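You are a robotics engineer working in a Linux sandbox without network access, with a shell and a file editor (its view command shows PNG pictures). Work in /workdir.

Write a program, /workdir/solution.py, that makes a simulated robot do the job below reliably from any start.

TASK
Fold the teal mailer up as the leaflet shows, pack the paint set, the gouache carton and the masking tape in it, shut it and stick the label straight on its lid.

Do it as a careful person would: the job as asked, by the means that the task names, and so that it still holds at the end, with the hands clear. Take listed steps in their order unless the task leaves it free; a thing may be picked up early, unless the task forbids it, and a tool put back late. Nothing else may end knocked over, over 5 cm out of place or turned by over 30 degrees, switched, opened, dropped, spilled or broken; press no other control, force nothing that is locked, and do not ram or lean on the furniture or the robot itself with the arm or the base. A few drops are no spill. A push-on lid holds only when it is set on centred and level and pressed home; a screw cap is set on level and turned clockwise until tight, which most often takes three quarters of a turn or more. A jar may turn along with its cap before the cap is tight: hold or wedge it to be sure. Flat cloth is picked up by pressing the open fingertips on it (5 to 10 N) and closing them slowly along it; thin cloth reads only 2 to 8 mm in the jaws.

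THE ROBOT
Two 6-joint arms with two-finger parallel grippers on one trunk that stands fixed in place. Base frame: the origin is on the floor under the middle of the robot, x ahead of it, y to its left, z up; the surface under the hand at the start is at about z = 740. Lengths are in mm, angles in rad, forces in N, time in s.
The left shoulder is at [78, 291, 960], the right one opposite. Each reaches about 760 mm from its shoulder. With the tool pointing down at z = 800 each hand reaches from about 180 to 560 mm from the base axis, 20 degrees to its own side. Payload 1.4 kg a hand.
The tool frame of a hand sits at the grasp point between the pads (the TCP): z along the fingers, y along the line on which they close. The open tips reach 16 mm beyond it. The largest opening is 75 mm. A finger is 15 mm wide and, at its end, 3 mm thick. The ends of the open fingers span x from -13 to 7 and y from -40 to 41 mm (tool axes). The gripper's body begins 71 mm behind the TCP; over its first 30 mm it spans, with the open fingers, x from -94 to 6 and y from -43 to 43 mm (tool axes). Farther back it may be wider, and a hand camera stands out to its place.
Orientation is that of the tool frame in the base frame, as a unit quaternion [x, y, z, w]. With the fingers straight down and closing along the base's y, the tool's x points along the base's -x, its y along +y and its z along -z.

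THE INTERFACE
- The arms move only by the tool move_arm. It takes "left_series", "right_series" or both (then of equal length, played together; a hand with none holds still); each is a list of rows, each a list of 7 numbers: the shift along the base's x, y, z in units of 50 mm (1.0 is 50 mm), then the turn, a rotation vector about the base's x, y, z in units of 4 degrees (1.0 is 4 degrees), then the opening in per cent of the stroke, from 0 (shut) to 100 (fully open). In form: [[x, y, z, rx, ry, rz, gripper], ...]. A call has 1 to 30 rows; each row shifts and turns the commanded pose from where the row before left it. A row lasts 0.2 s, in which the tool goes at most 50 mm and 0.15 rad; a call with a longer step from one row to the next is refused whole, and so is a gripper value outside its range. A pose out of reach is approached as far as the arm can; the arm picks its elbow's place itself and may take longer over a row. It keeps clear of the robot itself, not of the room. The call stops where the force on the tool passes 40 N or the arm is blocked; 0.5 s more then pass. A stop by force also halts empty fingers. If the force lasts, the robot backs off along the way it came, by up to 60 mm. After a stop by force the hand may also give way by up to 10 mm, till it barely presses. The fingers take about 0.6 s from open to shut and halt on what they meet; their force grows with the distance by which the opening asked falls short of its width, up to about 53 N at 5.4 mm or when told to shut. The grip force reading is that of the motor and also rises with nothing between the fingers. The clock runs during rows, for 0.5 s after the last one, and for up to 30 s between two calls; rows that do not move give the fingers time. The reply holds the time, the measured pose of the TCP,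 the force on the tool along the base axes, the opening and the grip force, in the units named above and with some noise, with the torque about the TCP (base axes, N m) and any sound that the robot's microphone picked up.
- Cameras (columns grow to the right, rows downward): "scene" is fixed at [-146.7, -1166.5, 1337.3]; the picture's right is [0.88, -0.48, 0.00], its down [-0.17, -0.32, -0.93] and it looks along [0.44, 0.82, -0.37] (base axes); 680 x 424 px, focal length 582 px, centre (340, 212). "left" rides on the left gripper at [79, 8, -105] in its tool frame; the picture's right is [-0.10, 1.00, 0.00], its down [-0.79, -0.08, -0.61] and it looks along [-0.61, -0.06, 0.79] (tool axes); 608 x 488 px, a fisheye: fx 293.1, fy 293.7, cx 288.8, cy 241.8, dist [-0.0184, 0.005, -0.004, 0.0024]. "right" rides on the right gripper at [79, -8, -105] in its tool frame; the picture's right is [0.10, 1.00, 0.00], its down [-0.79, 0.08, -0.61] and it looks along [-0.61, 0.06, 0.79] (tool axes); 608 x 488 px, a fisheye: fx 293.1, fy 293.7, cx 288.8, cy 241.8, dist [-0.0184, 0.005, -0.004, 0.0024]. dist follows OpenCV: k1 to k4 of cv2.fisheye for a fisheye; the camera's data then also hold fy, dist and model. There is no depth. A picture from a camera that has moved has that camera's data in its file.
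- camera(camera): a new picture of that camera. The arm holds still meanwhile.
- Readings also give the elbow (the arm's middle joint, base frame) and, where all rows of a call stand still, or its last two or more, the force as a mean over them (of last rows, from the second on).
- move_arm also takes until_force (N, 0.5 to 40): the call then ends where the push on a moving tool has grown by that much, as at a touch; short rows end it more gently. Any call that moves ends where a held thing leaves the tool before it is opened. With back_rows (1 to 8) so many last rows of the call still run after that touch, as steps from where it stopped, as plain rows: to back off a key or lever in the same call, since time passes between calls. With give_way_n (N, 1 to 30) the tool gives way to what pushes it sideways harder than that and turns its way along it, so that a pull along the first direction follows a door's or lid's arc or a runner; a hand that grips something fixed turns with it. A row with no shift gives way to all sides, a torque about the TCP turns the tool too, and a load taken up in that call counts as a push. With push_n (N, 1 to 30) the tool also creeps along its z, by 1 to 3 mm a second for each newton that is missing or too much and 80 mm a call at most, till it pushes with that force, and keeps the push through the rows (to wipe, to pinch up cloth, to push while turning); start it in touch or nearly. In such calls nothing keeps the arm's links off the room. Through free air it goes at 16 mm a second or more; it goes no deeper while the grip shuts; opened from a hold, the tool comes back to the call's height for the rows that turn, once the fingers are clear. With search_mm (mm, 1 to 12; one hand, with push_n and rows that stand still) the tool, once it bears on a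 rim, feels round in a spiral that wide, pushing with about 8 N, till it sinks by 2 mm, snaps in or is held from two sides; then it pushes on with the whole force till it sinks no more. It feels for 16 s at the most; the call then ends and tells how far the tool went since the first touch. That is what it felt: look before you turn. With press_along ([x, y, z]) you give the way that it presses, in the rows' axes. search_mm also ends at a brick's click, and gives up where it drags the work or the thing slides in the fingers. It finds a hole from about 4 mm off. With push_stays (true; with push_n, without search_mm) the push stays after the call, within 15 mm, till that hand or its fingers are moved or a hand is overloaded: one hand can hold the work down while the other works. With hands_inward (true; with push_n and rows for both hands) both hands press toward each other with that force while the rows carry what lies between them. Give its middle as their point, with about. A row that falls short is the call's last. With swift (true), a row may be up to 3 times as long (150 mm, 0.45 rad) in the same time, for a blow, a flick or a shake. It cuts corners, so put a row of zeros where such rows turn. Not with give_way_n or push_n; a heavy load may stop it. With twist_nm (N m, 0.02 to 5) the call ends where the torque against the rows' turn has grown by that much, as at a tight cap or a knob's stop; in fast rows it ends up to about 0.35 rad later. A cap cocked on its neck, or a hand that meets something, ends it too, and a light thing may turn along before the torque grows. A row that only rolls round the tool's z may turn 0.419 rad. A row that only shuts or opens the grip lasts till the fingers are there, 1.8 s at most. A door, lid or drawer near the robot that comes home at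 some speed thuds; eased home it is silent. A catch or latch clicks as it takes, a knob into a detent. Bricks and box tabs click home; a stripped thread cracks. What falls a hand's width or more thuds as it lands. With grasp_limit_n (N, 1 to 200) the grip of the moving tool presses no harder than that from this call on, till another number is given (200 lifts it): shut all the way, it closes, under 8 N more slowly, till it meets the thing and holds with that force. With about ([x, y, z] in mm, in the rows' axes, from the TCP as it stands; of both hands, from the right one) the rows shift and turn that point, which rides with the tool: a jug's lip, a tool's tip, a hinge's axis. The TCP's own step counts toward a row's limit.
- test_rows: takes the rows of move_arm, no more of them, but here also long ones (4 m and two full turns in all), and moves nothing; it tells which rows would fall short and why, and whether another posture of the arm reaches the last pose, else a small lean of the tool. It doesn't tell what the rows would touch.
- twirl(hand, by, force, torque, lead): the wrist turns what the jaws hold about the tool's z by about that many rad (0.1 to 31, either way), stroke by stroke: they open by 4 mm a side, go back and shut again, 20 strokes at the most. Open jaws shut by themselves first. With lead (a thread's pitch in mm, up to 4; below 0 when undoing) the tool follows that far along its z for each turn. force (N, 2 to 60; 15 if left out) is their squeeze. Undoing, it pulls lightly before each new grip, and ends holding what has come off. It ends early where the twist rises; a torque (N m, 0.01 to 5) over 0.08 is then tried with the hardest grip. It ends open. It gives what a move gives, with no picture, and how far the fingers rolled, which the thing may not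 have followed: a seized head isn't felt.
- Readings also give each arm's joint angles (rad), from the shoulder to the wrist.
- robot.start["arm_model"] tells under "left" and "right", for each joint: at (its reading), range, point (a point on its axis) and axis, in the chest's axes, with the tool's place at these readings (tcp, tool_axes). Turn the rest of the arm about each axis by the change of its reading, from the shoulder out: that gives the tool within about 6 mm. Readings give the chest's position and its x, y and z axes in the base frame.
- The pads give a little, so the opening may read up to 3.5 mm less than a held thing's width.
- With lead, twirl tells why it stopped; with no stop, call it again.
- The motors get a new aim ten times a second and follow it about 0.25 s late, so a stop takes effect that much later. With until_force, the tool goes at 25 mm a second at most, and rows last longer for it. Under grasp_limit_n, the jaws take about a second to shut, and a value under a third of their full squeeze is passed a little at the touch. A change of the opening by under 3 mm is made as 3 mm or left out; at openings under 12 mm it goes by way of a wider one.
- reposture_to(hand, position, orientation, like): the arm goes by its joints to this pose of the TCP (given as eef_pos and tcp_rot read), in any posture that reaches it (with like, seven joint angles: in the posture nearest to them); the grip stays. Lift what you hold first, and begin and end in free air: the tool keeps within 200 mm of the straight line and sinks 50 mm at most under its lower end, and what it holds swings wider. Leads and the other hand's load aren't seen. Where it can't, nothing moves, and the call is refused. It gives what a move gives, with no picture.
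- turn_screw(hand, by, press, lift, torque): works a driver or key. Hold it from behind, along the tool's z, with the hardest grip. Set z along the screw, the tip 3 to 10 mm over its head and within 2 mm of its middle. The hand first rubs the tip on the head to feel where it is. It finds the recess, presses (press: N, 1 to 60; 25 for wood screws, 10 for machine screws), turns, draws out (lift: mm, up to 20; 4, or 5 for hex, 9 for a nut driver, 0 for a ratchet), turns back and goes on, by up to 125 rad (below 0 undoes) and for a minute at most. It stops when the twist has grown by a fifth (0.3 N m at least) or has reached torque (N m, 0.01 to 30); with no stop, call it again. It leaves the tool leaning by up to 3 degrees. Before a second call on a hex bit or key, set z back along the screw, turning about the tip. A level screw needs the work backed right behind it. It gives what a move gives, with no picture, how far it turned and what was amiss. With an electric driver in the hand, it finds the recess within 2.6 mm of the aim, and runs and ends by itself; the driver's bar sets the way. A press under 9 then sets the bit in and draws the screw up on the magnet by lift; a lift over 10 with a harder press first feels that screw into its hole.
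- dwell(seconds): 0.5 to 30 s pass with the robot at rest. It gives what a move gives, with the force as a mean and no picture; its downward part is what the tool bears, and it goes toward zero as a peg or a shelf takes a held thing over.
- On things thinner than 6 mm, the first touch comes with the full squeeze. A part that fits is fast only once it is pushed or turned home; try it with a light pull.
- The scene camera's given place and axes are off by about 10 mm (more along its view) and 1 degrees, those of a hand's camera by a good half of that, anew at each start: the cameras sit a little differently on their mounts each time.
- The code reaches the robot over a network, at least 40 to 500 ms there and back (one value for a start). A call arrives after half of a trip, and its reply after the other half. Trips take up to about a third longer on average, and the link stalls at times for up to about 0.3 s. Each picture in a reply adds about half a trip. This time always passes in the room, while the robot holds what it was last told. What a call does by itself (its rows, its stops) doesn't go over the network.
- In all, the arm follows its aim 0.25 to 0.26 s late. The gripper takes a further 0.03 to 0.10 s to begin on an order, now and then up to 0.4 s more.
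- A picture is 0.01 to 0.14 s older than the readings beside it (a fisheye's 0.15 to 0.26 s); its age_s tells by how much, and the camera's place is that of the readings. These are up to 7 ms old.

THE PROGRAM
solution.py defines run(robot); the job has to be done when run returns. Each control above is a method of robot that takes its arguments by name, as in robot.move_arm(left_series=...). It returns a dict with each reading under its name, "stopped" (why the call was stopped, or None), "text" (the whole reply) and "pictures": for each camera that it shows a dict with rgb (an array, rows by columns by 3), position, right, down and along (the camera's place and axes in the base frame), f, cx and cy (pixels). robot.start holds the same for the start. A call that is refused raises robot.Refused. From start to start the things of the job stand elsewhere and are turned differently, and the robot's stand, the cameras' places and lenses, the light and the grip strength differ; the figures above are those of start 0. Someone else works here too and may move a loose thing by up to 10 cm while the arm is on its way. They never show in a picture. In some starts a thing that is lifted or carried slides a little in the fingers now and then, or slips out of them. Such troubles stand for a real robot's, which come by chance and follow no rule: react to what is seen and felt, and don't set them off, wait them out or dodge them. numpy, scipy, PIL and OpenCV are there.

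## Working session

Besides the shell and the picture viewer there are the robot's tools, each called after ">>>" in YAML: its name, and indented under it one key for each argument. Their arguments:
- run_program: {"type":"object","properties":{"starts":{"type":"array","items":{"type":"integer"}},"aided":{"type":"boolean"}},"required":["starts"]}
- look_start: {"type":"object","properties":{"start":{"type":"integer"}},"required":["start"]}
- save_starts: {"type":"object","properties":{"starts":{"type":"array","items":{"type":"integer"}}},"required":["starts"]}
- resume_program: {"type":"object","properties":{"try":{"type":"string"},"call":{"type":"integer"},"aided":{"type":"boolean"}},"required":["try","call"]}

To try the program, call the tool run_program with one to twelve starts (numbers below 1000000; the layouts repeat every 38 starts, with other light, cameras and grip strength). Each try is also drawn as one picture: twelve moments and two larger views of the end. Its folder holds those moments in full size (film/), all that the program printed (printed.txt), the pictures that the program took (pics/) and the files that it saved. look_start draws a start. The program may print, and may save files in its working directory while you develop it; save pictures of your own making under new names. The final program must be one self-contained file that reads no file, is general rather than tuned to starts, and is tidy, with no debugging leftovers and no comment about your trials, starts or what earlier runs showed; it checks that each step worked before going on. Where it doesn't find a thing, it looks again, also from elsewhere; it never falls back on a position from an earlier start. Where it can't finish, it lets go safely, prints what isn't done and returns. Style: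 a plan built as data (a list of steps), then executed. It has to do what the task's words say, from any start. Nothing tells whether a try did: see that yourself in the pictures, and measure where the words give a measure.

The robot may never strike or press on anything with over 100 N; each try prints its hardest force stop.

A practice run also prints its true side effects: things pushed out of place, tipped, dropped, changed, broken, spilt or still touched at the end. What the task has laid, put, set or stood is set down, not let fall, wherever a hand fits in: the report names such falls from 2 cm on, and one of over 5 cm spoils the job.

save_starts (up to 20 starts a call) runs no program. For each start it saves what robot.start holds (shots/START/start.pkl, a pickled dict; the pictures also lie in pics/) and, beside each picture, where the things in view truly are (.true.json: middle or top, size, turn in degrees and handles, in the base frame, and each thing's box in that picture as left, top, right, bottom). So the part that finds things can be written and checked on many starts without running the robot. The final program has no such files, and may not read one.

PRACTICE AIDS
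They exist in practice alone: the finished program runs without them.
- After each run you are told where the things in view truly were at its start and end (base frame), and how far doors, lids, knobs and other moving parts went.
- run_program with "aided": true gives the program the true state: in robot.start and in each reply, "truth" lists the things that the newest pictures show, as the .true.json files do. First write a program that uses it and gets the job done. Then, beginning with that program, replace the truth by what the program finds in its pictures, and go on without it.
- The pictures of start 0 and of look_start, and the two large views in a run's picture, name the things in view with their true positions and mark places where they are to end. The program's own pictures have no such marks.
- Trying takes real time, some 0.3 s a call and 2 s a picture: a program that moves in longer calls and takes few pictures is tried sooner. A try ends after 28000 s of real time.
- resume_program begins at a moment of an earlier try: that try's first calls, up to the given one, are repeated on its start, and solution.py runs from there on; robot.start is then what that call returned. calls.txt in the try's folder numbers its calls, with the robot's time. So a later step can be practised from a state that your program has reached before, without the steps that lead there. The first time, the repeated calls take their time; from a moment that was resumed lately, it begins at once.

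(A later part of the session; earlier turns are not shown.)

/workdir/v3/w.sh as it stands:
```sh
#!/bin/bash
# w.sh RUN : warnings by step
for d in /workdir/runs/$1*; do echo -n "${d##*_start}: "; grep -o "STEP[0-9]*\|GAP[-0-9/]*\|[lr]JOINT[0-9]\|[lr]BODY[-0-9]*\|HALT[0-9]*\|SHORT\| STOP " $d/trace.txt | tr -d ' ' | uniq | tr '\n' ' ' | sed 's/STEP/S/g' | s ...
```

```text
truly, parts that move: teal mailer front wall turns from 90 (shut) to 0 (open) degrees: 0 at the start, 0 to 160.9 on the way, 89.3 at the end; teal mailer right front ear turns from 90 (shut) to 0 (open) degrees: -0 at the start, -78.2 to 172 on the way, 89.5 at the end; teal mailer back wall turns from 90 (shut) to 0 (open) degrees: -0 at the start, -0.1 to 137.2 on the way, 91.1 at the end; teal mailer right back ear turns from 90 (shut) to 0 (open) degrees: 0 at the start, -5.2 to 158.7 on the way, 89.5 at the end; teal mailer lid turns from 90 (shut) to 0 (open) degrees: -0 at the start, -63.1 to 91.3 on the way, 91.1 at the end; teal mailer left front ear turns from 90 (shut) to 0 (open) degrees: -0 at the start, -78.2 to 172 on the way, 89.5 at the end; teal mailer right lid wing turns from 90 (shut) to 0 (open) degrees: 0 at the start, 0 to 153.7 on the way, 88.9 at the end; teal mailer right outer wall turns from 90 (shut) to 0 (open) degrees: -0 at the start, -1.4 to 90.5 on the way, 89.5 at the end
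0@0 1@41 2@54x3 3@90x3 4@134 6@171 7@209 8@222 9@241 10@260 12@303 14@340 15@352 16@375 17@398 18@426 19@444 20@451 22@466 24@481 25@519 END 563 t1281 fr=89 FEr=90 ba=91 BEr=90 li=91 FEl=90 Wr=89 Or=90 Tr=83 BEl=90 fl=88 Wl=89 Ir=96 Ol=90 Tl=82 Il=97 @=(409,-1,741,-86,0) paint=-33,-8,0,z13,t0 gouac=-3,40,0,z14,t0 maski=37,-8,-70,z12,t0 label=-0,-4,0,z56,t2

start 33: the program ran to its end; ended at 1180 s after 535 calls; force stops 0; side effects: none; picture: runs/155_start33/film.png
truly, at the start (base frame, mm): teal mailer middle [394.0, -16.0, 741.0], turned 136.0 degrees; paint set middle [321.0, 427.0, 750.0], turned -54.0 degrees; teal mailer inside top [391.0, -19.0, 743.0], turned 136.0 degrees; gouache carton middle [379.0, 329.0, 751.0], turned -147.0 degrees; masking tape middle [209.0, 277.0, 749.0], turned 74.0 degrees; label middle [456.0, -259.0, 815.0], turned -112.0 degrees; teal mailer back wall middle [335.0, -76.0, 741.0], turned to -0.0 degrees (shut 90.0, open 0.0); teal mailer lid middle [278.0, -135.0, 741.0], turned to -0.0 degrees (shut 90.0, open 0.0); teal mailer right back ear middle [254.0, 5.0, 741.0], turned to 0.0 degrees (shut 90.0, open 0.0); teal mailer right lid wing middle [204.0, -65.0, 741.0], turned to 0.0 degrees (shut 90.0, open 0.0); teal mailer left back ear middle [418.0, -155.0, 741.0], turned to 0.0 degrees (shut 90.0, open 0.0); teal mailer left lid wing middle [350.0, -207.0, 741.0], turned to 0.0 degrees (shut 90.0, open 0.0); teal mailer right outer wall middle [307.0, 68.0, 741.0], turned to -0.0 degrees (shut 90.0, open 0.0); teal mailer tuck flap middle [223.0, -192.0, 741.0], turned to -0.0 degrees (shut 90.0, open 0.0); teal mailer left outer wall middle [481.0, -100.0, 741.0], turned to -0.0 degrees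 (shut 90.0, open 0.0); teal mailer right wall top middle [285.0, 90.0, 741.0], turned to 0.0 degrees (shut 90.0, open 0.0)
truly, at the end (base frame, mm): label middle [402.0, -1.0, 796.0], turned -81.0 degrees; label feeder middle [503.0, -278.0, 777.0], turned -112.0 degrees; teal mailer left wall top middle [384.0, 89.0, 797.0], turned to 81.4 degrees (shut 90.0, open 0.0); sienna watercolour pan middle [293.0, -558.0, 752.0], turned -91.0 degrees; teal mailer left outer wall middle [383.0, 93.0, 769.0], turned to 89.6 degrees (shut 90.0, open 0.0); lime watercolour pan middle [357.0, -557.0, 752.0], turned -84.0 degrees; teal mailer left inner wall middle [384.0, 86.0, 771.0], turned to 97.8 degrees (shut 90.0, open 0.0); teal mailer left lid wing middle [385.0, 82.0, 774.0], turned to 88.9 degrees (shut 90.0, open 0.0); teal mailer right wall top middle [418.0, -88.0, 797.0], turned to 81.0 degrees (shut 90.0, open 0.0); teal mailer right outer wall middle [418.0, -91.0, 769.0], turned to 89.6 degrees (shut 90.0, open 0.0); teal mailer right inner wall middle [417.0, -84.0, 771.0], turned to 98.2 degrees (shut 90.0, open 0.0); teal mailer right lid wing middle [416.0, -80.0, 774.0], turned to 88.9 degrees (shut 90.0, open 0.0); rose watercolour pan middle [293.0, -604.0, 752.0], turned -90.0 degrees; grey watercolour pan middle [357.0, -605.0, 752.0], turned -93.0 degrees; small pan tray middle [325.0, -627.0, 745.0], turned -90.0 degrees; teal mailer front wall middle [345.0, -10.0, 769.0], turned to 89.3 degrees (shut 90.0, open 0.0)
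truly, parts that move: teal mailer back wall turns from 90 (shut) to 0 (open) degrees: -0 at the start, -0.1 to 134.4 on the way, 91.1 at the end; teal mailer lid turns from 90 (shut) to 0 (open) degrees: -0 at the start, -64.5 to 91.3 on the way, 91.2 at the end; teal mailer right back ear turns from 90 (shut) to 0 (open) degrees: 0 at the start, -0.5 to 162.1 on the way, 89.5 at the end; teal mailer right lid wing turns from 90 (shut) to 0 (open) degrees: 0 at the start, -0.9 to 158.3 on the way, 88.9 at the end; teal mailer left back ear turns from 90 (shut) to 0 (open) degrees: 0 at the start, -0.5 to 172 on the way, 89.5 at the end; teal mailer left lid wing turns from 90 (shut) to 0 (open) degrees: 0 at the start, 0 to 161.8 on the way, 88.9 at the end; teal mailer right outer wall turns from 90 (shut) to 0 (open) degrees: -0 at the start, -1.4 to 90.5 on the way, 89.6 at the end; teal mailer tuck flap turns from 90 (shut) to 0 (open) degrees: -0 at the start, -1.5 to 149.1 on the way, 88.9 at the end
0@0 1@41 2@54x2 3@78x2 4@108 6@144 7@180 8@193 9@212 10@231 12@283 14@315 15@327 16@350 17@373 18@401 20@419 22@434 24@449 25@485 END 535 t1180 ba=91 li=91 BEr=90 Wr=89 BEl=90 Wl=89 Or=90 fl=89 Ol=90 Tr=81 FEr=90 Ir=98 fr=89 Tl=81 FEl=90 Il=98 @=(401,1,741,-79,0) paint=-37,-10,0,z13,t0 gouac=-5,40,0,z14,t0 maski=35,-11,89,z12,t0 label=2,1,-2,z56,t2

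start 50: the program ran to its end; ended at 1176 s after 556 calls; force stops 1, the hardest at 43 N; side effects: none; picture: runs/155_start50/film.png
truly, at the start (base frame, mm): teal mailer middle [341.0, -79.0, 741.0], turned -76.0 degrees; paint set middle [486.0, 316.0, 750.0], turned -20.0 degrees; teal mailer inside top [345.0, -78.0, 743.0], turned -76.0 degrees; gouache carton middle [497.0, 199.0, 751.0], turned -59.0 degrees; masking tape middle [398.0, 152.0, 749.0], turned 3.0 degrees; label middle [447.0, -337.0, 815.0], turned -80.0 degrees; teal mailer front wall middle [260.0, -99.0, 741.0], turned to 0.0 degrees (shut 90.0, open 0.0); teal mailer right front ear middle [288.0, -210.0, 741.0], turned to -0.0 degrees (shut 90.0, open 0.0); teal mailer right outer wall middle [370.0, -197.0, 741.0], turned to -0.0 degrees (shut 90.0, open 0.0); teal mailer back wall middle [423.0, -60.0, 741.0], turned to -0.0 degrees (shut 90.0, open 0.0); teal mailer right wall top middle [377.0, -227.0, 741.0], turned to 0.0 degrees (shut 90.0, open 0.0); teal mailer left front ear middle [234.0, 13.0, 741.0], turned to -0.0 degrees (shut 90.0, open 0.0); teal mailer right back ear middle [449.0, -171.0, 741.0], turned to 0.0 degrees (shut 90.0, open 0.0); teal mailer left outer wall middle [313.0, 38.0, 741.0], turned to -0.0 degrees (shut 90.0, open 0.0); teal mailer right inner wall middle [384.0, -256.0, 741.0], turned to 0.0 degrees (shut 90.0, open 0.0); teal mailer left wall top middle [306.0, 68.0, 741.0], turned to 0.0 degrees (shut 90.0, open 0.0)
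truly, at the end (base frame, mm): label middle [403.0, -4.0, 797.0], turned -83.0 degrees; label feeder middle [497.0, -328.0, 777.0], turned -80.0 degrees; teal mailer right wall top middle [410.0, -96.0, 797.0], turned to 82.2 degrees (shut 90.0, open 0.0); teal mailer left wall top middle [390.0, 83.0, 797.0], turned to 83.6 degrees (shut 90.0, open 0.0); teal mailer right outer wall middle [411.0, -100.0, 769.0], turned to 89.5 degrees (shut 90.0, open 0.0); teal mailer left outer wall middle [390.0, 86.0, 769.0], turned to 89.5 degrees (shut 90.0, open 0.0); teal mailer right inner wall middle [410.0, -93.0, 770.0], turned to 96.9 degrees (shut 90.0, open 0.0); teal mailer right lid wing middle [410.0, -89.0, 774.0], turned to 88.9 degrees (shut 90.0, open 0.0); teal mailer left inner wall middle [391.0, 79.0, 770.0], turned to 95.6 degrees (shut 90.0, open 0.0); teal mailer left lid wing middle [391.0, 75.0, 774.0], turned to 88.9 degrees (shut 90.0, open 0.0); teal mailer front wall middle [344.0, -13.0, 769.0], turned to 89.3 degrees (shut 90.0, open 0.0); teal mailer tuck flap middle [347.0, -13.0, 768.0], turned to 88.4 degrees (shut 90.0, open 0.0); teal mailer lid middle [401.0, -7.0, 794.0], turned to 91.1 degrees (shut 90.0, open 0.0); sienna watercolour pan middle [293.0, -658.0, 752.0], turned -91.0 degrees; lime watercolour pan middle [357.0, -657.0, 752.0], turned -84.0 degrees; teal mailer back wall middle [456.0, -1.0, 769.0], turned to 91.2 degrees (shut 90.0, open 0.0)
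truly, parts that move: teal mailer front wall turns from 90 (shut) to 0 (open) degrees: 0 at the start, 0 to 160.9 on the way, 89.3 at the end; teal mailer right front ear turns from 90 (shut) to 0 (open) degrees: -0 at the start, -77.8 to 172 on the way, 89.5 at the end; teal mailer right outer wall turns from 90 (shut) to 0 (open) degrees: -0 at the start, -0.9 to 90.5 on the way, 89.5 at the end; teal mailer back wall turns from 90 (shut) to 0 (open) degrees: -0 at the start, -0 to 136.7 on the way, 91.2 at the end; teal mailer right wall top turns from 90 (shut) to 0 (open) degrees: 0 at the start, 0 to 99.1 on the way, 82.2 at the end; teal mailer left front ear turns from 90 (shut) to 0 (open) degrees: -0 at the start, -77.8 to 172 on the way, 89.5 at the end; teal mailer right back ear turns from 90 (shut) to 0 (open) degrees: 0 at the start, -4.3 to 158.9 on the way, 89.5 at the end; teal mailer left outer wall turns from 90 (shut) to 0 (open) degrees: -0 at the start, -1.1 to 90.5 on the way, 89.5 at the end
0@0 1@41 2@54x3 3@90 4@109 6@145 7@182 8@195 9@214 raise and roll the right wall: stopped in row 27 (right hand): the force on the tool passed its limit at 43 N (the readings are from after the stop); the commanded pose is now the measured one
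10@233 11@279 12@289 14@321 15@333 16@357 17@380 18@408 20@426 pack the masking tape: the jaws shut to 0 mm on the masking tape
22@441x2 24@472 25@510 END 556 t1176 fr=89 FEr=90 Or=90 ba=91 Tr=82 FEl=90 BEr=90 Ol=90 Ir=97 Tl=84 Wr=89 Il=96 BEl=90 Wl=89 li=91 fl=88 @=(400,-7,741,-84,0) paint=-31,-9,1,z13,t0 gouac=0,40,1,z14,t0 maski=37,-8,40,z12,t0 label=-3,3,1,z57,t2

start 58: the program ran to its end; ended at 1218 s after 554 calls; force stops 0; side effects: none; picture: runs/155_start58/film.png
truly, at the start (base frame, mm): teal mailer middle [388.0, -121.0, 741.0], turned -125.0 degrees; paint set middle [265.0, 227.0, 750.0], turned -32.0 degrees; teal mailer inside top [391.0, -124.0, 743.0], turned -125.0 degrees; gouache carton middle [463.0, 162.0, 751.0], turned 30.0 degrees; masking tape middle [258.0, 104.0, 749.0], turned 178.0 degrees; label middle [342.0, -421.0, 815.0], turned -70.0 degrees; teal mailer right outer wall middle [319.0, -221.0, 741.0], turned to -0.0 degrees (shut 90.0, open 0.0); teal mailer right wall top middle [302.0, -246.0, 741.0], turned to 0.0 degrees (shut 90.0, open 0.0); teal mailer right back ear middle [391.0, -263.0, 741.0], turned to 0.0 degrees (shut 90.0, open 0.0); teal mailer back wall middle [457.0, -169.0, 741.0], turned to -0.0 degrees (shut 90.0, open 0.0); teal mailer right front ear middle [255.0, -169.0, 741.0], turned to -0.0 degrees (shut 90.0, open 0.0); teal mailer front wall middle [319.0, -74.0, 741.0], turned to 0.0 degrees (shut 90.0, open 0.0); teal mailer left front ear middle [385.0, 20.0, 741.0], turned to -0.0 degrees (shut 90.0, open 0.0); teal mailer right inner wall middle [284.0, -271.0, 741.0], turned to 0.0 degrees (shut 90.0, open 0.0); teal mailer right lid wing middle [468.0,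 -301.0, 741.0], turned to 0.0 degrees (shut 90.0, open 0.0); teal mailer lid middle [525.0, -216.0, 741.0], turned to -0.0 degrees (shut 90.0, open 0.0)
truly, at the end (base frame, mm): label middle [379.0, -14.0, 797.0], turned -90.0 degrees; label feeder middle [389.0, -404.0, 777.0], turned -70.0 degrees; teal mailer right wall top middle [382.0, -102.0, 797.0], turned to 80.8 degrees (shut 90.0, open 0.0); teal mailer right outer wall middle [382.0, -105.0, 769.0], turned to 89.6 degrees (shut 90.0, open 0.0); teal mailer left wall top middle [378.0, 79.0, 797.0], turned to 82.9 degrees (shut 90.0, open 0.0); teal mailer right inner wall middle [381.0, -98.0, 771.0], turned to 98.3 degrees (shut 90.0, open 0.0); teal mailer left outer wall middle [378.0, 82.0, 769.0], turned to 89.5 degrees (shut 90.0, open 0.0); teal mailer left inner wall middle [378.0, 75.0, 770.0], turned to 96.3 degrees (shut 90.0, open 0.0); teal mailer left lid wing middle [379.0, 71.0, 774.0], turned to 88.9 degrees (shut 90.0, open 0.0); teal mailer front wall middle [323.0, -13.0, 769.0], turned to 89.3 degrees (shut 90.0, open 0.0); teal mailer tuck flap middle [326.0, -13.0, 768.0], turned to 88.4 degrees (shut 90.0, open 0.0); teal mailer lid middle [380.0, -12.0, 794.0], turned to 91.2 degrees (shut 90.0, open 0.0); mailer leaflet middle [643.0, 271.0, 873.0], turned -92.0 degrees; teal mailer back wall middle [436.0, -11.0, 769.0], turned to 91.2 degrees (shut 90.0, open 0.0); sienna watercolour pan middle [293.0, -708.0, 752.0], turned -91.0 degrees; lime watercolour pan middle [357.0, -707.0, 752.0], turned -84.0 degrees
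truly, parts that move: teal mailer right outer wall turns from 90 (shut) to 0 (open) degrees: -0 at the start, -1.4 to 90.6 on the way, 89.6 at the end; teal mailer right wall top turns from 90 (shut) to 0 (open) degrees: 0 at the start, -0.3 to 98.8 on the way, 80.8 at the end; teal mailer right back ear turns from 90 (shut) to 0 (open) degrees: 0 at the start, -8.2 to 166.2 on the way, 89.5 at the end; teal mailer back wall turns from 90 (shut) to 0 (open) degrees: -0 at the start, -0 to 138.7 on the way, 91.2 at the end; teal mailer right front ear turns from 90 (shut) to 0 (open) degrees: -0 at the start, -77 to 172 on the way, 89.5 at the end; teal mailer front wall turns from 90 (shut) to 0 (open) degrees: 0 at the start, 0 to 160.6 on the way, 89.3 at the end; teal mailer left front ear turns from 90 (shut) to 0 (open) degrees: -0 at the start, -77 to 172 on the way, 89.5 at the end; teal mailer right inner wall turns from 90 (shut) to 0 (open) degrees: 0 at the start, -0.2 to 108.8 on the way, 98.3 at the end
0@0 1@41 2@54x3 3@90x2 4@125 6@160 7@197 8@210 9@229 10@248 12@301 14@333 15@345 16@368 17@391 18@419 20@437 22@452 24@467 25@510 END 554 t1217 Or=90 Tr=81 BEr=90 ba=91 FEr=90 fr=89 FEl=90 Ir=98 Wr=89 li=91 Tl=83 Il=96 Ol=90 BEl=90 Wl=89 fl=88 @=(380,-12,741,-89,0) paint=-38,-9,-1,z13,t0 gouac=-8,40,0,z14,t0 maski=35,-11,76,z12,t0 label=2,-1,-1,z57,t2

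start 86: the program ran to its end; ended at 1263 s after 530 calls; force stops 0; side effects: none; picture: runs/155_start86/film.png
truly, at the start (base frame, mm): teal mailer middle [508.0, 29.0, 741.0], turned 75.0 degrees; paint set middle [276.0, 386.0, 750.0], turned 109.0 degrees; teal mailer inside top [504.0, 30.0, 743.0], turned 75.0 degrees; gouache carton middle [385.0, 503.0, 751.0], turned 176.0 degrees; masking tape middle [407.0, 302.0, 749.0], turned -173.0 degrees; label middle [358.0, -238.0, 815.0], turned -122.0 degrees; teal mailer left lid wing middle [319.0, -25.0, 741.0], turned to 0.0 degrees (shut 90.0, open 0.0); teal mailer tuck flap middle [271.0, 94.0, 741.0], turned to -0.0 degrees (shut 90.0, open 0.0); teal mailer lid middle [347.0, 73.0, 741.0], turned to -0.0 degrees (shut 90.0, open 0.0); teal mailer left back ear middle [398.0, -60.0, 741.0], turned to 0.0 degrees (shut 90.0, open 0.0); teal mailer back wall middle [427.0, 51.0, 741.0], turned to -0.0 degrees (shut 90.0, open 0.0); teal mailer right lid wing middle [373.0, 171.0, 741.0], turned to 0.0 degrees (shut 90.0, open 0.0); teal mailer left outer wall middle [476.0, -88.0, 741.0], turned to -0.0 degrees (shut 90.0, open 0.0); teal mailer left wall top middle [468.0, -118.0, 741.0], turned to 0.0 degrees (shut 90.0, open 0.0); teal mailer left inner wall middle [460.0, -147.0, 741.0], turned to 0.0 degrees (shut 90.0, open 0.0); teal mailer right back ear middle [458.0, 161.0, 741.0], turned to 0.0 degrees (shut 90.0, open 0.0)
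truly, at the end (base frame, mm): label middle [398.0, 9.0, 796.0], turned -80.0 degrees; label feeder middle [400.0, -264.0, 777.0], turned -122.0 degrees; teal mailer left wall top middle [391.0, 98.0, 797.0], turned to 81.9 degrees (shut 90.0, open 0.0); sienna watercolour pan middle [343.0, -558.0, 752.0], turned -91.0 degrees; teal mailer left outer wall middle [390.0, 102.0, 769.0], turned to 89.5 degrees (shut 90.0, open 0.0); teal mailer left inner wall middle [391.0, 94.0, 770.0], turned to 97.2 degrees (shut 90.0, open 0.0); teal mailer left lid wing middle [392.0, 91.0, 774.0], turned to 88.9 degrees (shut 90.0, open 0.0); teal mailer right wall top middle [412.0, -81.0, 797.0], turned to 81.9 degrees (shut 90.0, open 0.0); lime watercolour pan middle [407.0, -557.0, 752.0], turned -84.0 degrees; teal mailer right outer wall middle [412.0, -84.0, 769.0], turned to 89.5 degrees (shut 90.0, open 0.0); teal mailer right inner wall middle [411.0, -77.0, 770.0], turned to 97.3 degrees (shut 90.0, open 0.0); teal mailer right lid wing middle [411.0, -73.0, 774.0], turned to 88.9 degrees (shut 90.0, open 0.0); rose watercolour pan middle [343.0, -603.0, 752.0], turned -90.0 degrees; grey watercolour pan middle [407.0, -605.0, 752.0], turned -93.0 degrees; small pan tray middle [375.0, -627.0, 745.0], turned -90.0 degrees; teal mailer lid middle [402.0, 9.0, 794.0], turned to 91.2 degrees (shut 90.0, open 0.0)
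truly, parts that move: teal mailer left lid wing turns from 90 (shut) to 0 (open) degrees: 0 at the start, 0 to 160.2 on the way, 88.9 at the end; teal mailer tuck flap turns from 90 (shut) to 0 (open) degrees: -0 at the start, -1.5 to 147.3 on the way, 88.4 at the end; teal mailer lid turns from 90 (shut) to 0 (open) degrees: -0 at the start, -62 to 91.2 on the way, 91.2 at the end; teal mailer left back ear turns from 90 (shut) to 0 (open) degrees: 0 at the start, -4.8 to 169.7 on the way, 89.5 at the end; teal mailer back wall turns from 90 (shut) to 0 (open) degrees: -0 at the start, -0.1 to 137 on the way, 91.2 at the end; teal mailer right lid wing turns from 90 (shut) to 0 (open) degrees: 0 at the start, 0 to 158.8 on the way, 88.9 at the end; teal mailer left outer wall turns from 90 (shut) to 0 (open) degrees: -0 at the start, -0.9 to 90.5 on the way, 89.5 at the end; teal mailer left wall top turns from 90 (shut) to 0 (open) degrees: 0 at the start, 0 to 99.1 on the way, 81.9 at the end
0@0 1@41 2@54x2 3@81 4@101 6@136 7@174 8@187 9@206 10@225 12@276 14@313 15@325 16@348 17@371 18@399 20@417 22@434 24@449 25@486 END 530 t1263 Wl=89 fl=88 li=91 BEl=90 ba=91 Wr=89 Ol=90 Tl=82 Il=97 BEr=90 Or=90 Tr=82 fr=89 FEl=90 FEr=90 Ir=97 @=(401,9,741,-83,0) paint=-30,-10,1,z13,t0 gouac=1,40,0,z14,t0 maski=38,-9,47,z12,t0 label=-0,-3,3,z56,t2
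```

```bash
cd /workdir/v3 && cp -r /workdir/v3 /workdir/v3_run155; for s in 11 50; do echo "== $s"; grep -B9 -A13 " STOP " ../runs/155_start$s/trace.txt | sed 's/ w0//g; s/STOP stopped.*/STOP/' | cut -c1-140; done; ./w.sh 155
```

```text
== 11
257 R 84,-4,23 e-6,1,6 w17 !Or,Tr,FEr | 
258 R 89,-3,23 e-1,2,6 w9 !Or,Tr,Ir | Or=90 BEr=90 Ir=102
259 R 87,-3,23 e-3,2,14 f0,0,-24 w9 !Or,Tr,FEr | Tr=80 Ir=100 @=(380,77,741,-86,0) heard: click, click
260 R 88,-2,23 e-2,3,12 w9 !Or,Tr,Ir | 
261 R 88,-2,23 e-2,3,12 w9 !Or,Tr,Ir | 
262 R 89,-2,23 e-1,3,12 w34 | Ir=99 @=(380,77,742,-86,0)
263 R 91,-36,73 e1,-3,-2 w34 | 
264 R 184,-35,202 e1,-0,0 | 
265 L -92,23,10 e-1,-2,2 w2 !BEl,FEl | ba=89 @=(380,77,742,-87,0)
266 L -92,24,10 e0,0,0 w34 | @=(380,78,741,-87,0) STOP
267 L -90,26,12 e2,3,2 w34 | 
268 L -91,27,12 e0,3,2 w34 | 
269 L -93,-4,57 e-2,-1,-0 w34 | 
270 L -261,-96,206 e-1,1,1 w34 | 
272 R 184,-36,202 e0,-1,0 | 
273 R 184,-36,202 e0,-1,0 | 
274 R 184,-36,202 e0,-1,0 | 
275 R 400,-131,205 e1,-1,0 | 
277 R 181,-31,201 e-2,4,0 | 
   # SEE -0,2,1 li=-19/-22 Or=120/90 Tr=0/80 Ir=0/99
   # STEP11 click the right wall home FEl=92 BEl=90 FEr=90 fr=88 ba=89 Or=90 li=-22 BEr=90 Tr=80 Ir=99 fl=-1 @=(380,78,741,-87,0)
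   # STEP12 raise and roll the left wall FEl=92 BEl=90 FEr=90 fr=88 ba=89 Or=90 li=-22 BEr=90 Tr=80 Ir=99 fl=-1 @=(380,78,741,-87,0)
279 L -187,-25,202 e-0,1,1 | 
--
   # SPY gouac 4,-7,0
   # STEP19 settle the gouache carton Il=97 Tl=82 Ol=90 FEl=90 BEl=90 FEr=90 Wl=87 fr=90 ba=89 Or=90 li=-35 BEr=90 Tr=82 Wr=87 Ir=97 fl=88 @
   # STEP20 pack the paint set Il=97 Tl=82 Ol=90 FEl=90 BEl=90 FEr=90 Wl=87 fr=90 ba=89 Or=90 li=-35 BEr=90 Tr=82 Wr=87 Ir=97 fl=88 @=(408,2
   # ACT 20 pack paint set
420 L -416,12,68 e2,-3,1 w75 | 
   # SPY paint -0,-1,1
422 L -417,13,35 e1,-2,-0 w75 | 
423 L -417,15,8 e1,-0,1 w75 | 
424 L -417,12,5 e1,-3,-2 w54 | 
425 L -416,14,46 e0,0,0 w17 |  STOP
426 L -417,14,48 e-1,0,2 | 
427 L -417,14,47 e-1,-0,1 | 
428 L -419,4,100 e-0,1,-0 | 
429 L -344,-90,207 e-1,-1,2 | 
431 R 183,-58,201 e0,0,0 | 
432 R 183,-58,201 e0,0,0 | 
433 R 183,-58,201 e0,0,0 | 
434 R 309,-182,205 e-1,1,-0 | 
   # ACT 20 pack paint set
436 R 178,-52,201 e-1,-0,-1 | 
437 L -418,12,67 e-0,-3,-0 w75 | 
   # SPY paint -1,-2,1
439 L -415,10,36 e-0,-1,1 w75 | 
== 50
259 R 80,-3,76 e-9,2,9 f-2,-0,-1 w45 | Tr=39 BEr=91 Ir=13 BEl=90 @=(401,55,742,-88,0)
260 R 73,-4,61 e-8,1,7 f-3,-0,-2 w53 | Tr=63
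261 R 71,-3,51 e-3,2,2 f-3,-0,-3 w47 | Tr=85 Ir=11
262 R 70,-4,42 e-4,1,2 f-3,-0,-4 w44 !Or | fr=86 FEr=91 Tr=98 Ir=16
263 R 72,-4,36 e-4,1,5 f-3,-0,-4 w38 !Or,Tr | FEr=90 Tr=99 Ir=32 @=(401,55,741,-88,0)
264 R 75,-3,27 e-4,2,5 f-3,-0,-4 w32 !Or,Tr,FEr | BEr=90 Ir=48
265 R 76,-3,17 e-7,2,4 f-2,-0,-3 w30 !Or,Tr,FEr | Ir=56
266 R 78,-2,21 e-12,3,4 w30 !Or,Tr,FEr | Tr=98 Ir=55 BEl=91 @=(401,55,742,-88,0)
267 R 83,-1,21 e-7,4,4 w20 !Or,Tr,FEr | FEr=89 Or=89 Tr=86 BEr=89 Ir=78
268 R 87,-2,7 e0,0,0 w9 !FEr,Or,Tr | FEr=90 Or=90 Tr=78 BEr=90 Ir=102 @=(406,56,743,-88,1) STOP
269 L -91,25,11 e-1,-0,-0 w2 !BEl | 
270 L -91,26,11 e-0,0,-0 w27 | Ol=0 @=(405,55,742,-88,1)
271 L -90,-1,59 e1,1,1 w27 | 
272 L -279,-123,204 e1,-0,-1 w27 | 
274 R 88,-3,7 e0,0,0 w9 !Or,Tr,Ir | @=(404,55,742,-88,0)
275 R 92,-4,6 e4,-1,-1 w34 | ba=87 Tr=80 Ir=99 li=-22 @=(404,59,741,-88,0)
276 R 95,-35,46 e7,-11,-11 w34 | @=(402,57,741,-89,0)
277 R 384,-152,197 e4,-8,-8 w34 | 
279 R 183,-29,200 e-1,3,-1 | 
   # SEE -2,-0,1 Or=121/90 Tr=0/80 Ir=0/99
   # STEP11 click the right wall home fr=86 FEr=90 Or=90 ba=87 Tr=80 FEl=92 BEr=90 Ir=99 BEl=91 li=-22 fl=-1 @=(402,57,741,-89,0)
   # ACT 11 latch_wall 1
281 R 87,-32,75 e-2,-2,-2 w38 | 
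11: S8 rBODY3 S9 lBODY-4 lBODY2 S10 lBODY5 STOP S12 HALT2 lBODY-5 SHORT lBODY3 S17 lBODY2 lBODY-3 S20 STOP S26 

21: S17 lBODY2 S26 

30: S2 STOP S17 lBODY3 lBODY-1 S26 

31: S17 lBODY-3 lBODY-8 lBODY2 S26 

32: S17 lBODY4 lBODY-0 S26 

33: S8 rBODY-0 S9 lBODY3 S10 lBODY3 lBODY4 S12 lBODY-1 S17 lBODY-5 lBODY-4 lBODY4 lBODY1 lBODY2 S26 

36: S17 lBODY3 lBODY-1 S26 

37: S17 lBODY-1 lBODY-3 lBODY4 S26 

50: S10 STOP S17 lBODY1 lBODY-3 S26 

58: S2 lBODY5 S8 rBODY-3 rBODY3 S9 lBODY-3 lBODY3 S12 lBODY-2 lBODY4 S17 lBODY-4 lBODY-9 lBODY4 lBODY1 lBODY0 S24 GAP17/6 GAP17/5 S26 

8: S2 lBODY4 lBODY5 S3 rBODY4 S17 lBODY4 lBODY-1 S26 

86: S6 SHORT S9 lBODY4 S12 lBODY1 S17 lBODY-7 lBODY3 lBODY1 lBODY-2 lBODY4 lBODY1 S22 lBODY4 lBODY-3 S25 rBODY5 S26 
```

```bash
cd /workdir/v3 && sed -n '1,160p' e2.py; sed -n '/STEP22 /,/STEP23/p' ../runs/155_start50/trace.txt | cut -c1-120 | head -24
```

```text
# ---------------------------------------------------------------- handling the goods

GRIP_HEIGHT = 7.0
PACKING_GRIPS = [(tilt, 0) for tilt in (12, 20, 28)]
MOVING_GRIPS = [(tilt, roll) for tilt in (-32, -24, 0, 12, 28, 40) for roll in (0, -10, 10)]


def grip_pose(frame, grip, up=0):
    """The tool pose that takes a thing across its width; a grip is a tilt along the thing and a roll across it."""
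    R = turn(X, grip[1]) @ aim(0, grip[0], 180)
    return frame @ pose(Z * (GRIP_HEIGHT + up + abs(grip[1]) / 3) - R @ TIP, R)


def best_grip(job, thing, frame, grips):
    """How good the best grip on a thing at a frame is, the frame in which it is taken, and the grip."""
    others = Clearance(covered_by(*[apply(other.frame, other.points) for other in job.goods.values() if other is not thing]))
    fingers = np.array([(x, side * (thing.size[1] / 2 + 16), 0) for x in (-8, 22) for side in SIDES])

    def merit(frame, grip):
        poses = [grip_pose(frame, grip, up) for up in (0, 60)]
        body = apply(poses[0], BODY)
        room = min(others(apply(frame, fingers)).min(), job.room.clear(body).min() + 25, *[4 * off_trunk(T) - 20 for T in poses])
        return min(job.rig.left.leeway(*poses), 0.4) - (abs(grip[0]) + 2 * abs(grip[1])) / 200 + min(room, 0) / 40

    return max(((merit(F, grip), F, grip) for F in thing.alike(frame) for grip in grips), key=lambda option: option[0])


def pick(job, thing, grips):
    """Takes up one of the goods with the left hand; gives the grip."""
    rig, arm = job.rig, job.rig.left
    for _ in range(4):
        _, frame, grip = best_grip(job, thing, thing.frame, grips)
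        arm.grip = OPEN
        rig.cross(arm, grip_pose(frame, grip, 60), 140)
        if not spy(job, thing, rig.look(arm)):
            search(job, arm, [thing])
        seen = min(thing.alike(thing.frame), key=lambda F: norm(difference(F, frame)[1]))
        if agree(seen, frame, 15, 16) and arm.goal()[2, 3] < TABLE + 120:
            break
    else:
        raise Trouble(f'the {thing.name} does not stay in place')
    hand = Hand(rig, arm, Place(seen))
    p, R = hand.local(grip_pose(seen, grip))
    opening = min(thing.size[1] + 24, OPEN)
    hand.move((p + Z * 28, R, ZERO, opening), step=15, rest=1)
    hand.move((p, R), step=8, rest=1)
    hand.move((p, R), grip=0, rest=7, grasp_limit_n=thing.squeeze)
    if not -7 < arm.width - thing.size[1] < 4:
        raise Trouble(f'the jaws shut to {arm.width:.0f} mm on the {thing.name}')
    arm.holding = True
    hand.move((p + Z * 38, R))
    return grip


def put(job, thing, frame, grip, over, gap):
    """Sets the thing in the left hand down at a frame, and opens the jaws by a gap."""
    arm = job.rig.left
    hand = Hand(job.rig, arm, Place(frame))
    p, R = hand.local(grip_pose(frame, grip))
    hand.go(p + Z * over, R, back=0)
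    hand.move((p + Z * 26, R), step=12, rest=1)
    p[:2] -= 0.8 * (hand.tip() - p)[:2]
    hand.move((p + Z * 10, R), (p, R, -Z), step=8, rest=1)
    arm.holding, thing.frame = False, frame
    hand.move((p, R), grip=min(arm.width + gap, OPEN), rest=5)
    hand.move((p + Z * max(over, 55), R), step=12)


def in_the_way(job):
    """The goods that lie where the mailer is to be folded, or that cannot be gripped for packing, the nearest first."""
    def hinders(thing):
        if thing in job.aside and agree(thing.frame, job.aside[thing], 20, 181):
            return False
        return job.work_area(apply(thing.frame, thing.points)).min() < 0 or best_grip(job, thing, thing.frame, PACKING_GRIPS)[0] < 0.02

    return sorted(filter(hinders, job.goods.values()), key=lambda thing: norm(thing.frame[:3, 3] - shoulder(job.rig.left)))


def free_place(job, thing, grip):
    """A frame beside the work area at which a thing can be set down with this grip and later be taken for packing."""
    arm, grips = job.rig.left, [grip, PACKING_GRIPS[0]]
    others = Clearance(covered_by(job.mailer.points(), *[
        apply(other.frame, other.points) for other in job.goods.values() if other is not thing]))
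    x, y, _ = thing.size / 2
    shapes = area(-x, x, -y, y), area(-12, 24, -y - 25, y + 25), np.concatenate([apply(grip_pose(np.eye(4), g), BODY) for g in grips])

    def crowding(frame):
        own, fingers, body = (apply(frame, points) for points in shapes)
        r = norm(frame[:3, 3] - shoulder(arm))
        lack = [10 - job.work_area(own).min(), 3 * (30 - job.room.clear(own).min()), -job.room.clear(body).min(),
                5 * (18 - others(own).min()), 5 * (8 - others(fingers).min()), max(job.room.edge + 25, 215) - own[:, 0].min(),
                r - 470, 230 - r, *[18 - off_trunk(grip_pose(frame, g)) for g in grips]]
        return 10 * np.maximum(lack, 0).sum() + abs(frame[1, 3] - 370) + abs(r - 420)

    frames = [on_table(x, y, heading([x, y] - shoulder(arm)[:2]) + more)
              for x in range(260, 561, 15) for y in range(200, 601, 20) for more in (-30, -10, 10, 30)]
    return next(F for F in sorted(frames, key=crowding) if arm.leeway(*[grip_pose(F, g) for g in grips]) > 0.15)


def set_aside(job):
    """Moves the nearest of the goods that are in the way to a free place."""
    arm, thing = job.rig.left, in_the_way(job)[0]
    grip = pick(job, thing, MOVING_GRIPS)
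    job.aside[thing] = free_place(job, thing, grip)
    put(job, thing, job.aside[thing], grip, 38, 16)
    arm.grip = OPEN
    if not spy(job, thing, job.rig.look(arm)):
        search(job, arm, [thing])


# ---------------------------------------------------------------- folding

FRONT_EARS, BACK_EARS = ([(name, side) for side in SIDES] for name in ('front ear', 'back ear'))
LID = ['back', 'lid', 'flap']


def is_at(job, station):
    """Looks whether the mailer lies at a station."""
    mailer = job.mailer
    arm = job.rig.left if station == 'sideways' and mailer.frame[1, 3] > 20 else job.rig.right
    job.stand_by(job.rig.arms[arm is job.rig.left])
    job.sight(arm, *LID * (station != 'sideways'))
    return agree(mailer.frame, job.stations[station], 18, 4)


def carry_blank(job):
    """Slides the blank a stretch of its way, between two fingertips that stand in opposite nooks of its outline."""
    rig, start = job.rig, job.mailer.frame
    goods = Clearance(covered_by(*[apply(thing.frame, thing.points) for thing in job.goods.values()]))
    pair, frames = route(rig.arms, job.room, goods, start, job.stations['sideways'])
    seats, end = pair[:, 0], frames[-1]
    inward = np.outer(SIDES, unit(seats[1] - seats[0]))

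    def ways(*stops, pulls=(ZERO, ZERO)):
        return {arm: [(standing(arm, apply(F, seat + out * off + Z * z)), F[:3, :3] @ d * squeeze - 2.5 * Z * (z == 0) + pull, 0)
                      for F, off, z, squeeze in stops] for arm, (seat, out), d, pull in zip(rig.arms, pair, inward, pulls)}

    def lags(frame):
        tips, wanted = np.array([apply(arm.now(), TIP) for arm in rig.arms]), apply(frame, seats)
        spin = turn(Z, heading(wanted[1] - wanted[0]) - heading(tips[1] - tips[0]))
        return (apply(about(tips.mean(0), spin), tips) - tips + (wanted - tips).mean(0)) * [1, 1, 0]

    for arm, ((T, _, _),) in ways((start, 16, 40, 0)).items():
        arm.point, arm.grip = TIP, 0
        rig.cross(arm, T, 110)
    rig.move(ways((start, 16, 10, 0), (start, 16, 0, 0)), step=10, rest=1)
    rig.move(ways((start, 0, 0, 3.5)), step=6, rest=1)
    drags = np.array([2.5, 2.5])
    for frame in frames + [end] * 3:
        ahead = np.array([capped(lag / 10, 1) for lag in lags(frame)])
        if frame is end and norm(ahead, axis=1).max() < 0.5:
            break
        rig.move(ways((frame, 0, 0, 3.5), pulls=(ahead - 0.2 * Z) * drags[:, None]), step=12)
        more = [lag @ way / (way @ arm.give() @ way + 1) for arm, lag, way in zip(rig.arms, lags(frame), ahead)]
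        drags = np.clip(drags + np.clip(more, -2, 2), 0, 8)
    end = shifted(end, -lags(end).mean(0))
    rig.move(ways((end, 0, 0, 0), (end, 16, 4, 0), (end, 16, 50, 0)), step=15)
    job.mailer.frame = end
   # STEP22 pack the masking tape fr=89 FEr=90 Or=90 ba=89 Tr=82 FEl=90 BEr=90 Ol=90 Ir=97 Tl=84 Wr=87 Il=96 BEl=90 Wl=8
   # ACT 22 pack masking tape
443 L -409,117,67 e-3,0,-0 w75 | 
   # SPY maski 1,5,-0
445 L -409,116,34 e-2,-2,-1 w75 | 
446 L -409,119,23 e-2,1,16 w75 | 
447 L -410,118,5 e-2,-0,-2 w0 | 
448 L -411,116,3 e-1,-1,-2 w0 | 
449 L -411,116,3 e-1,-1,-2 w0 | 
450 L -415,107,58 e-4,1,-1 w0 | 
451 L -353,-77,203 e-2,-0,-2 w0 | 
452 R 176,-64,204 e-2,1,1 w0 | 
453 R 177,-64,205 e-1,1,2 w0 | 
454 R 177,-64,205 e-1,1,2 w0 | 
455 R 297,-196,207 e-2,-1,2 w0 | 
   # ACT 22 pack masking tape
456 R 175,-58,203 e-3,1,2 w0 | 
457 L -410,117,64 e-2,-1,-3 w75 | 
   # SPY maski -1,3,0
459 L -358,80,66 e0,-2,-1 w75 | 
   # SPY maski -1,1,0
461 L -357,83,35 e-0,-1,-0 w75 | 
462 L -357,83,5 e-0,-1,-2 w75 | 
463 L -358,82,4 e-0,-2,-3 w49 | 
```

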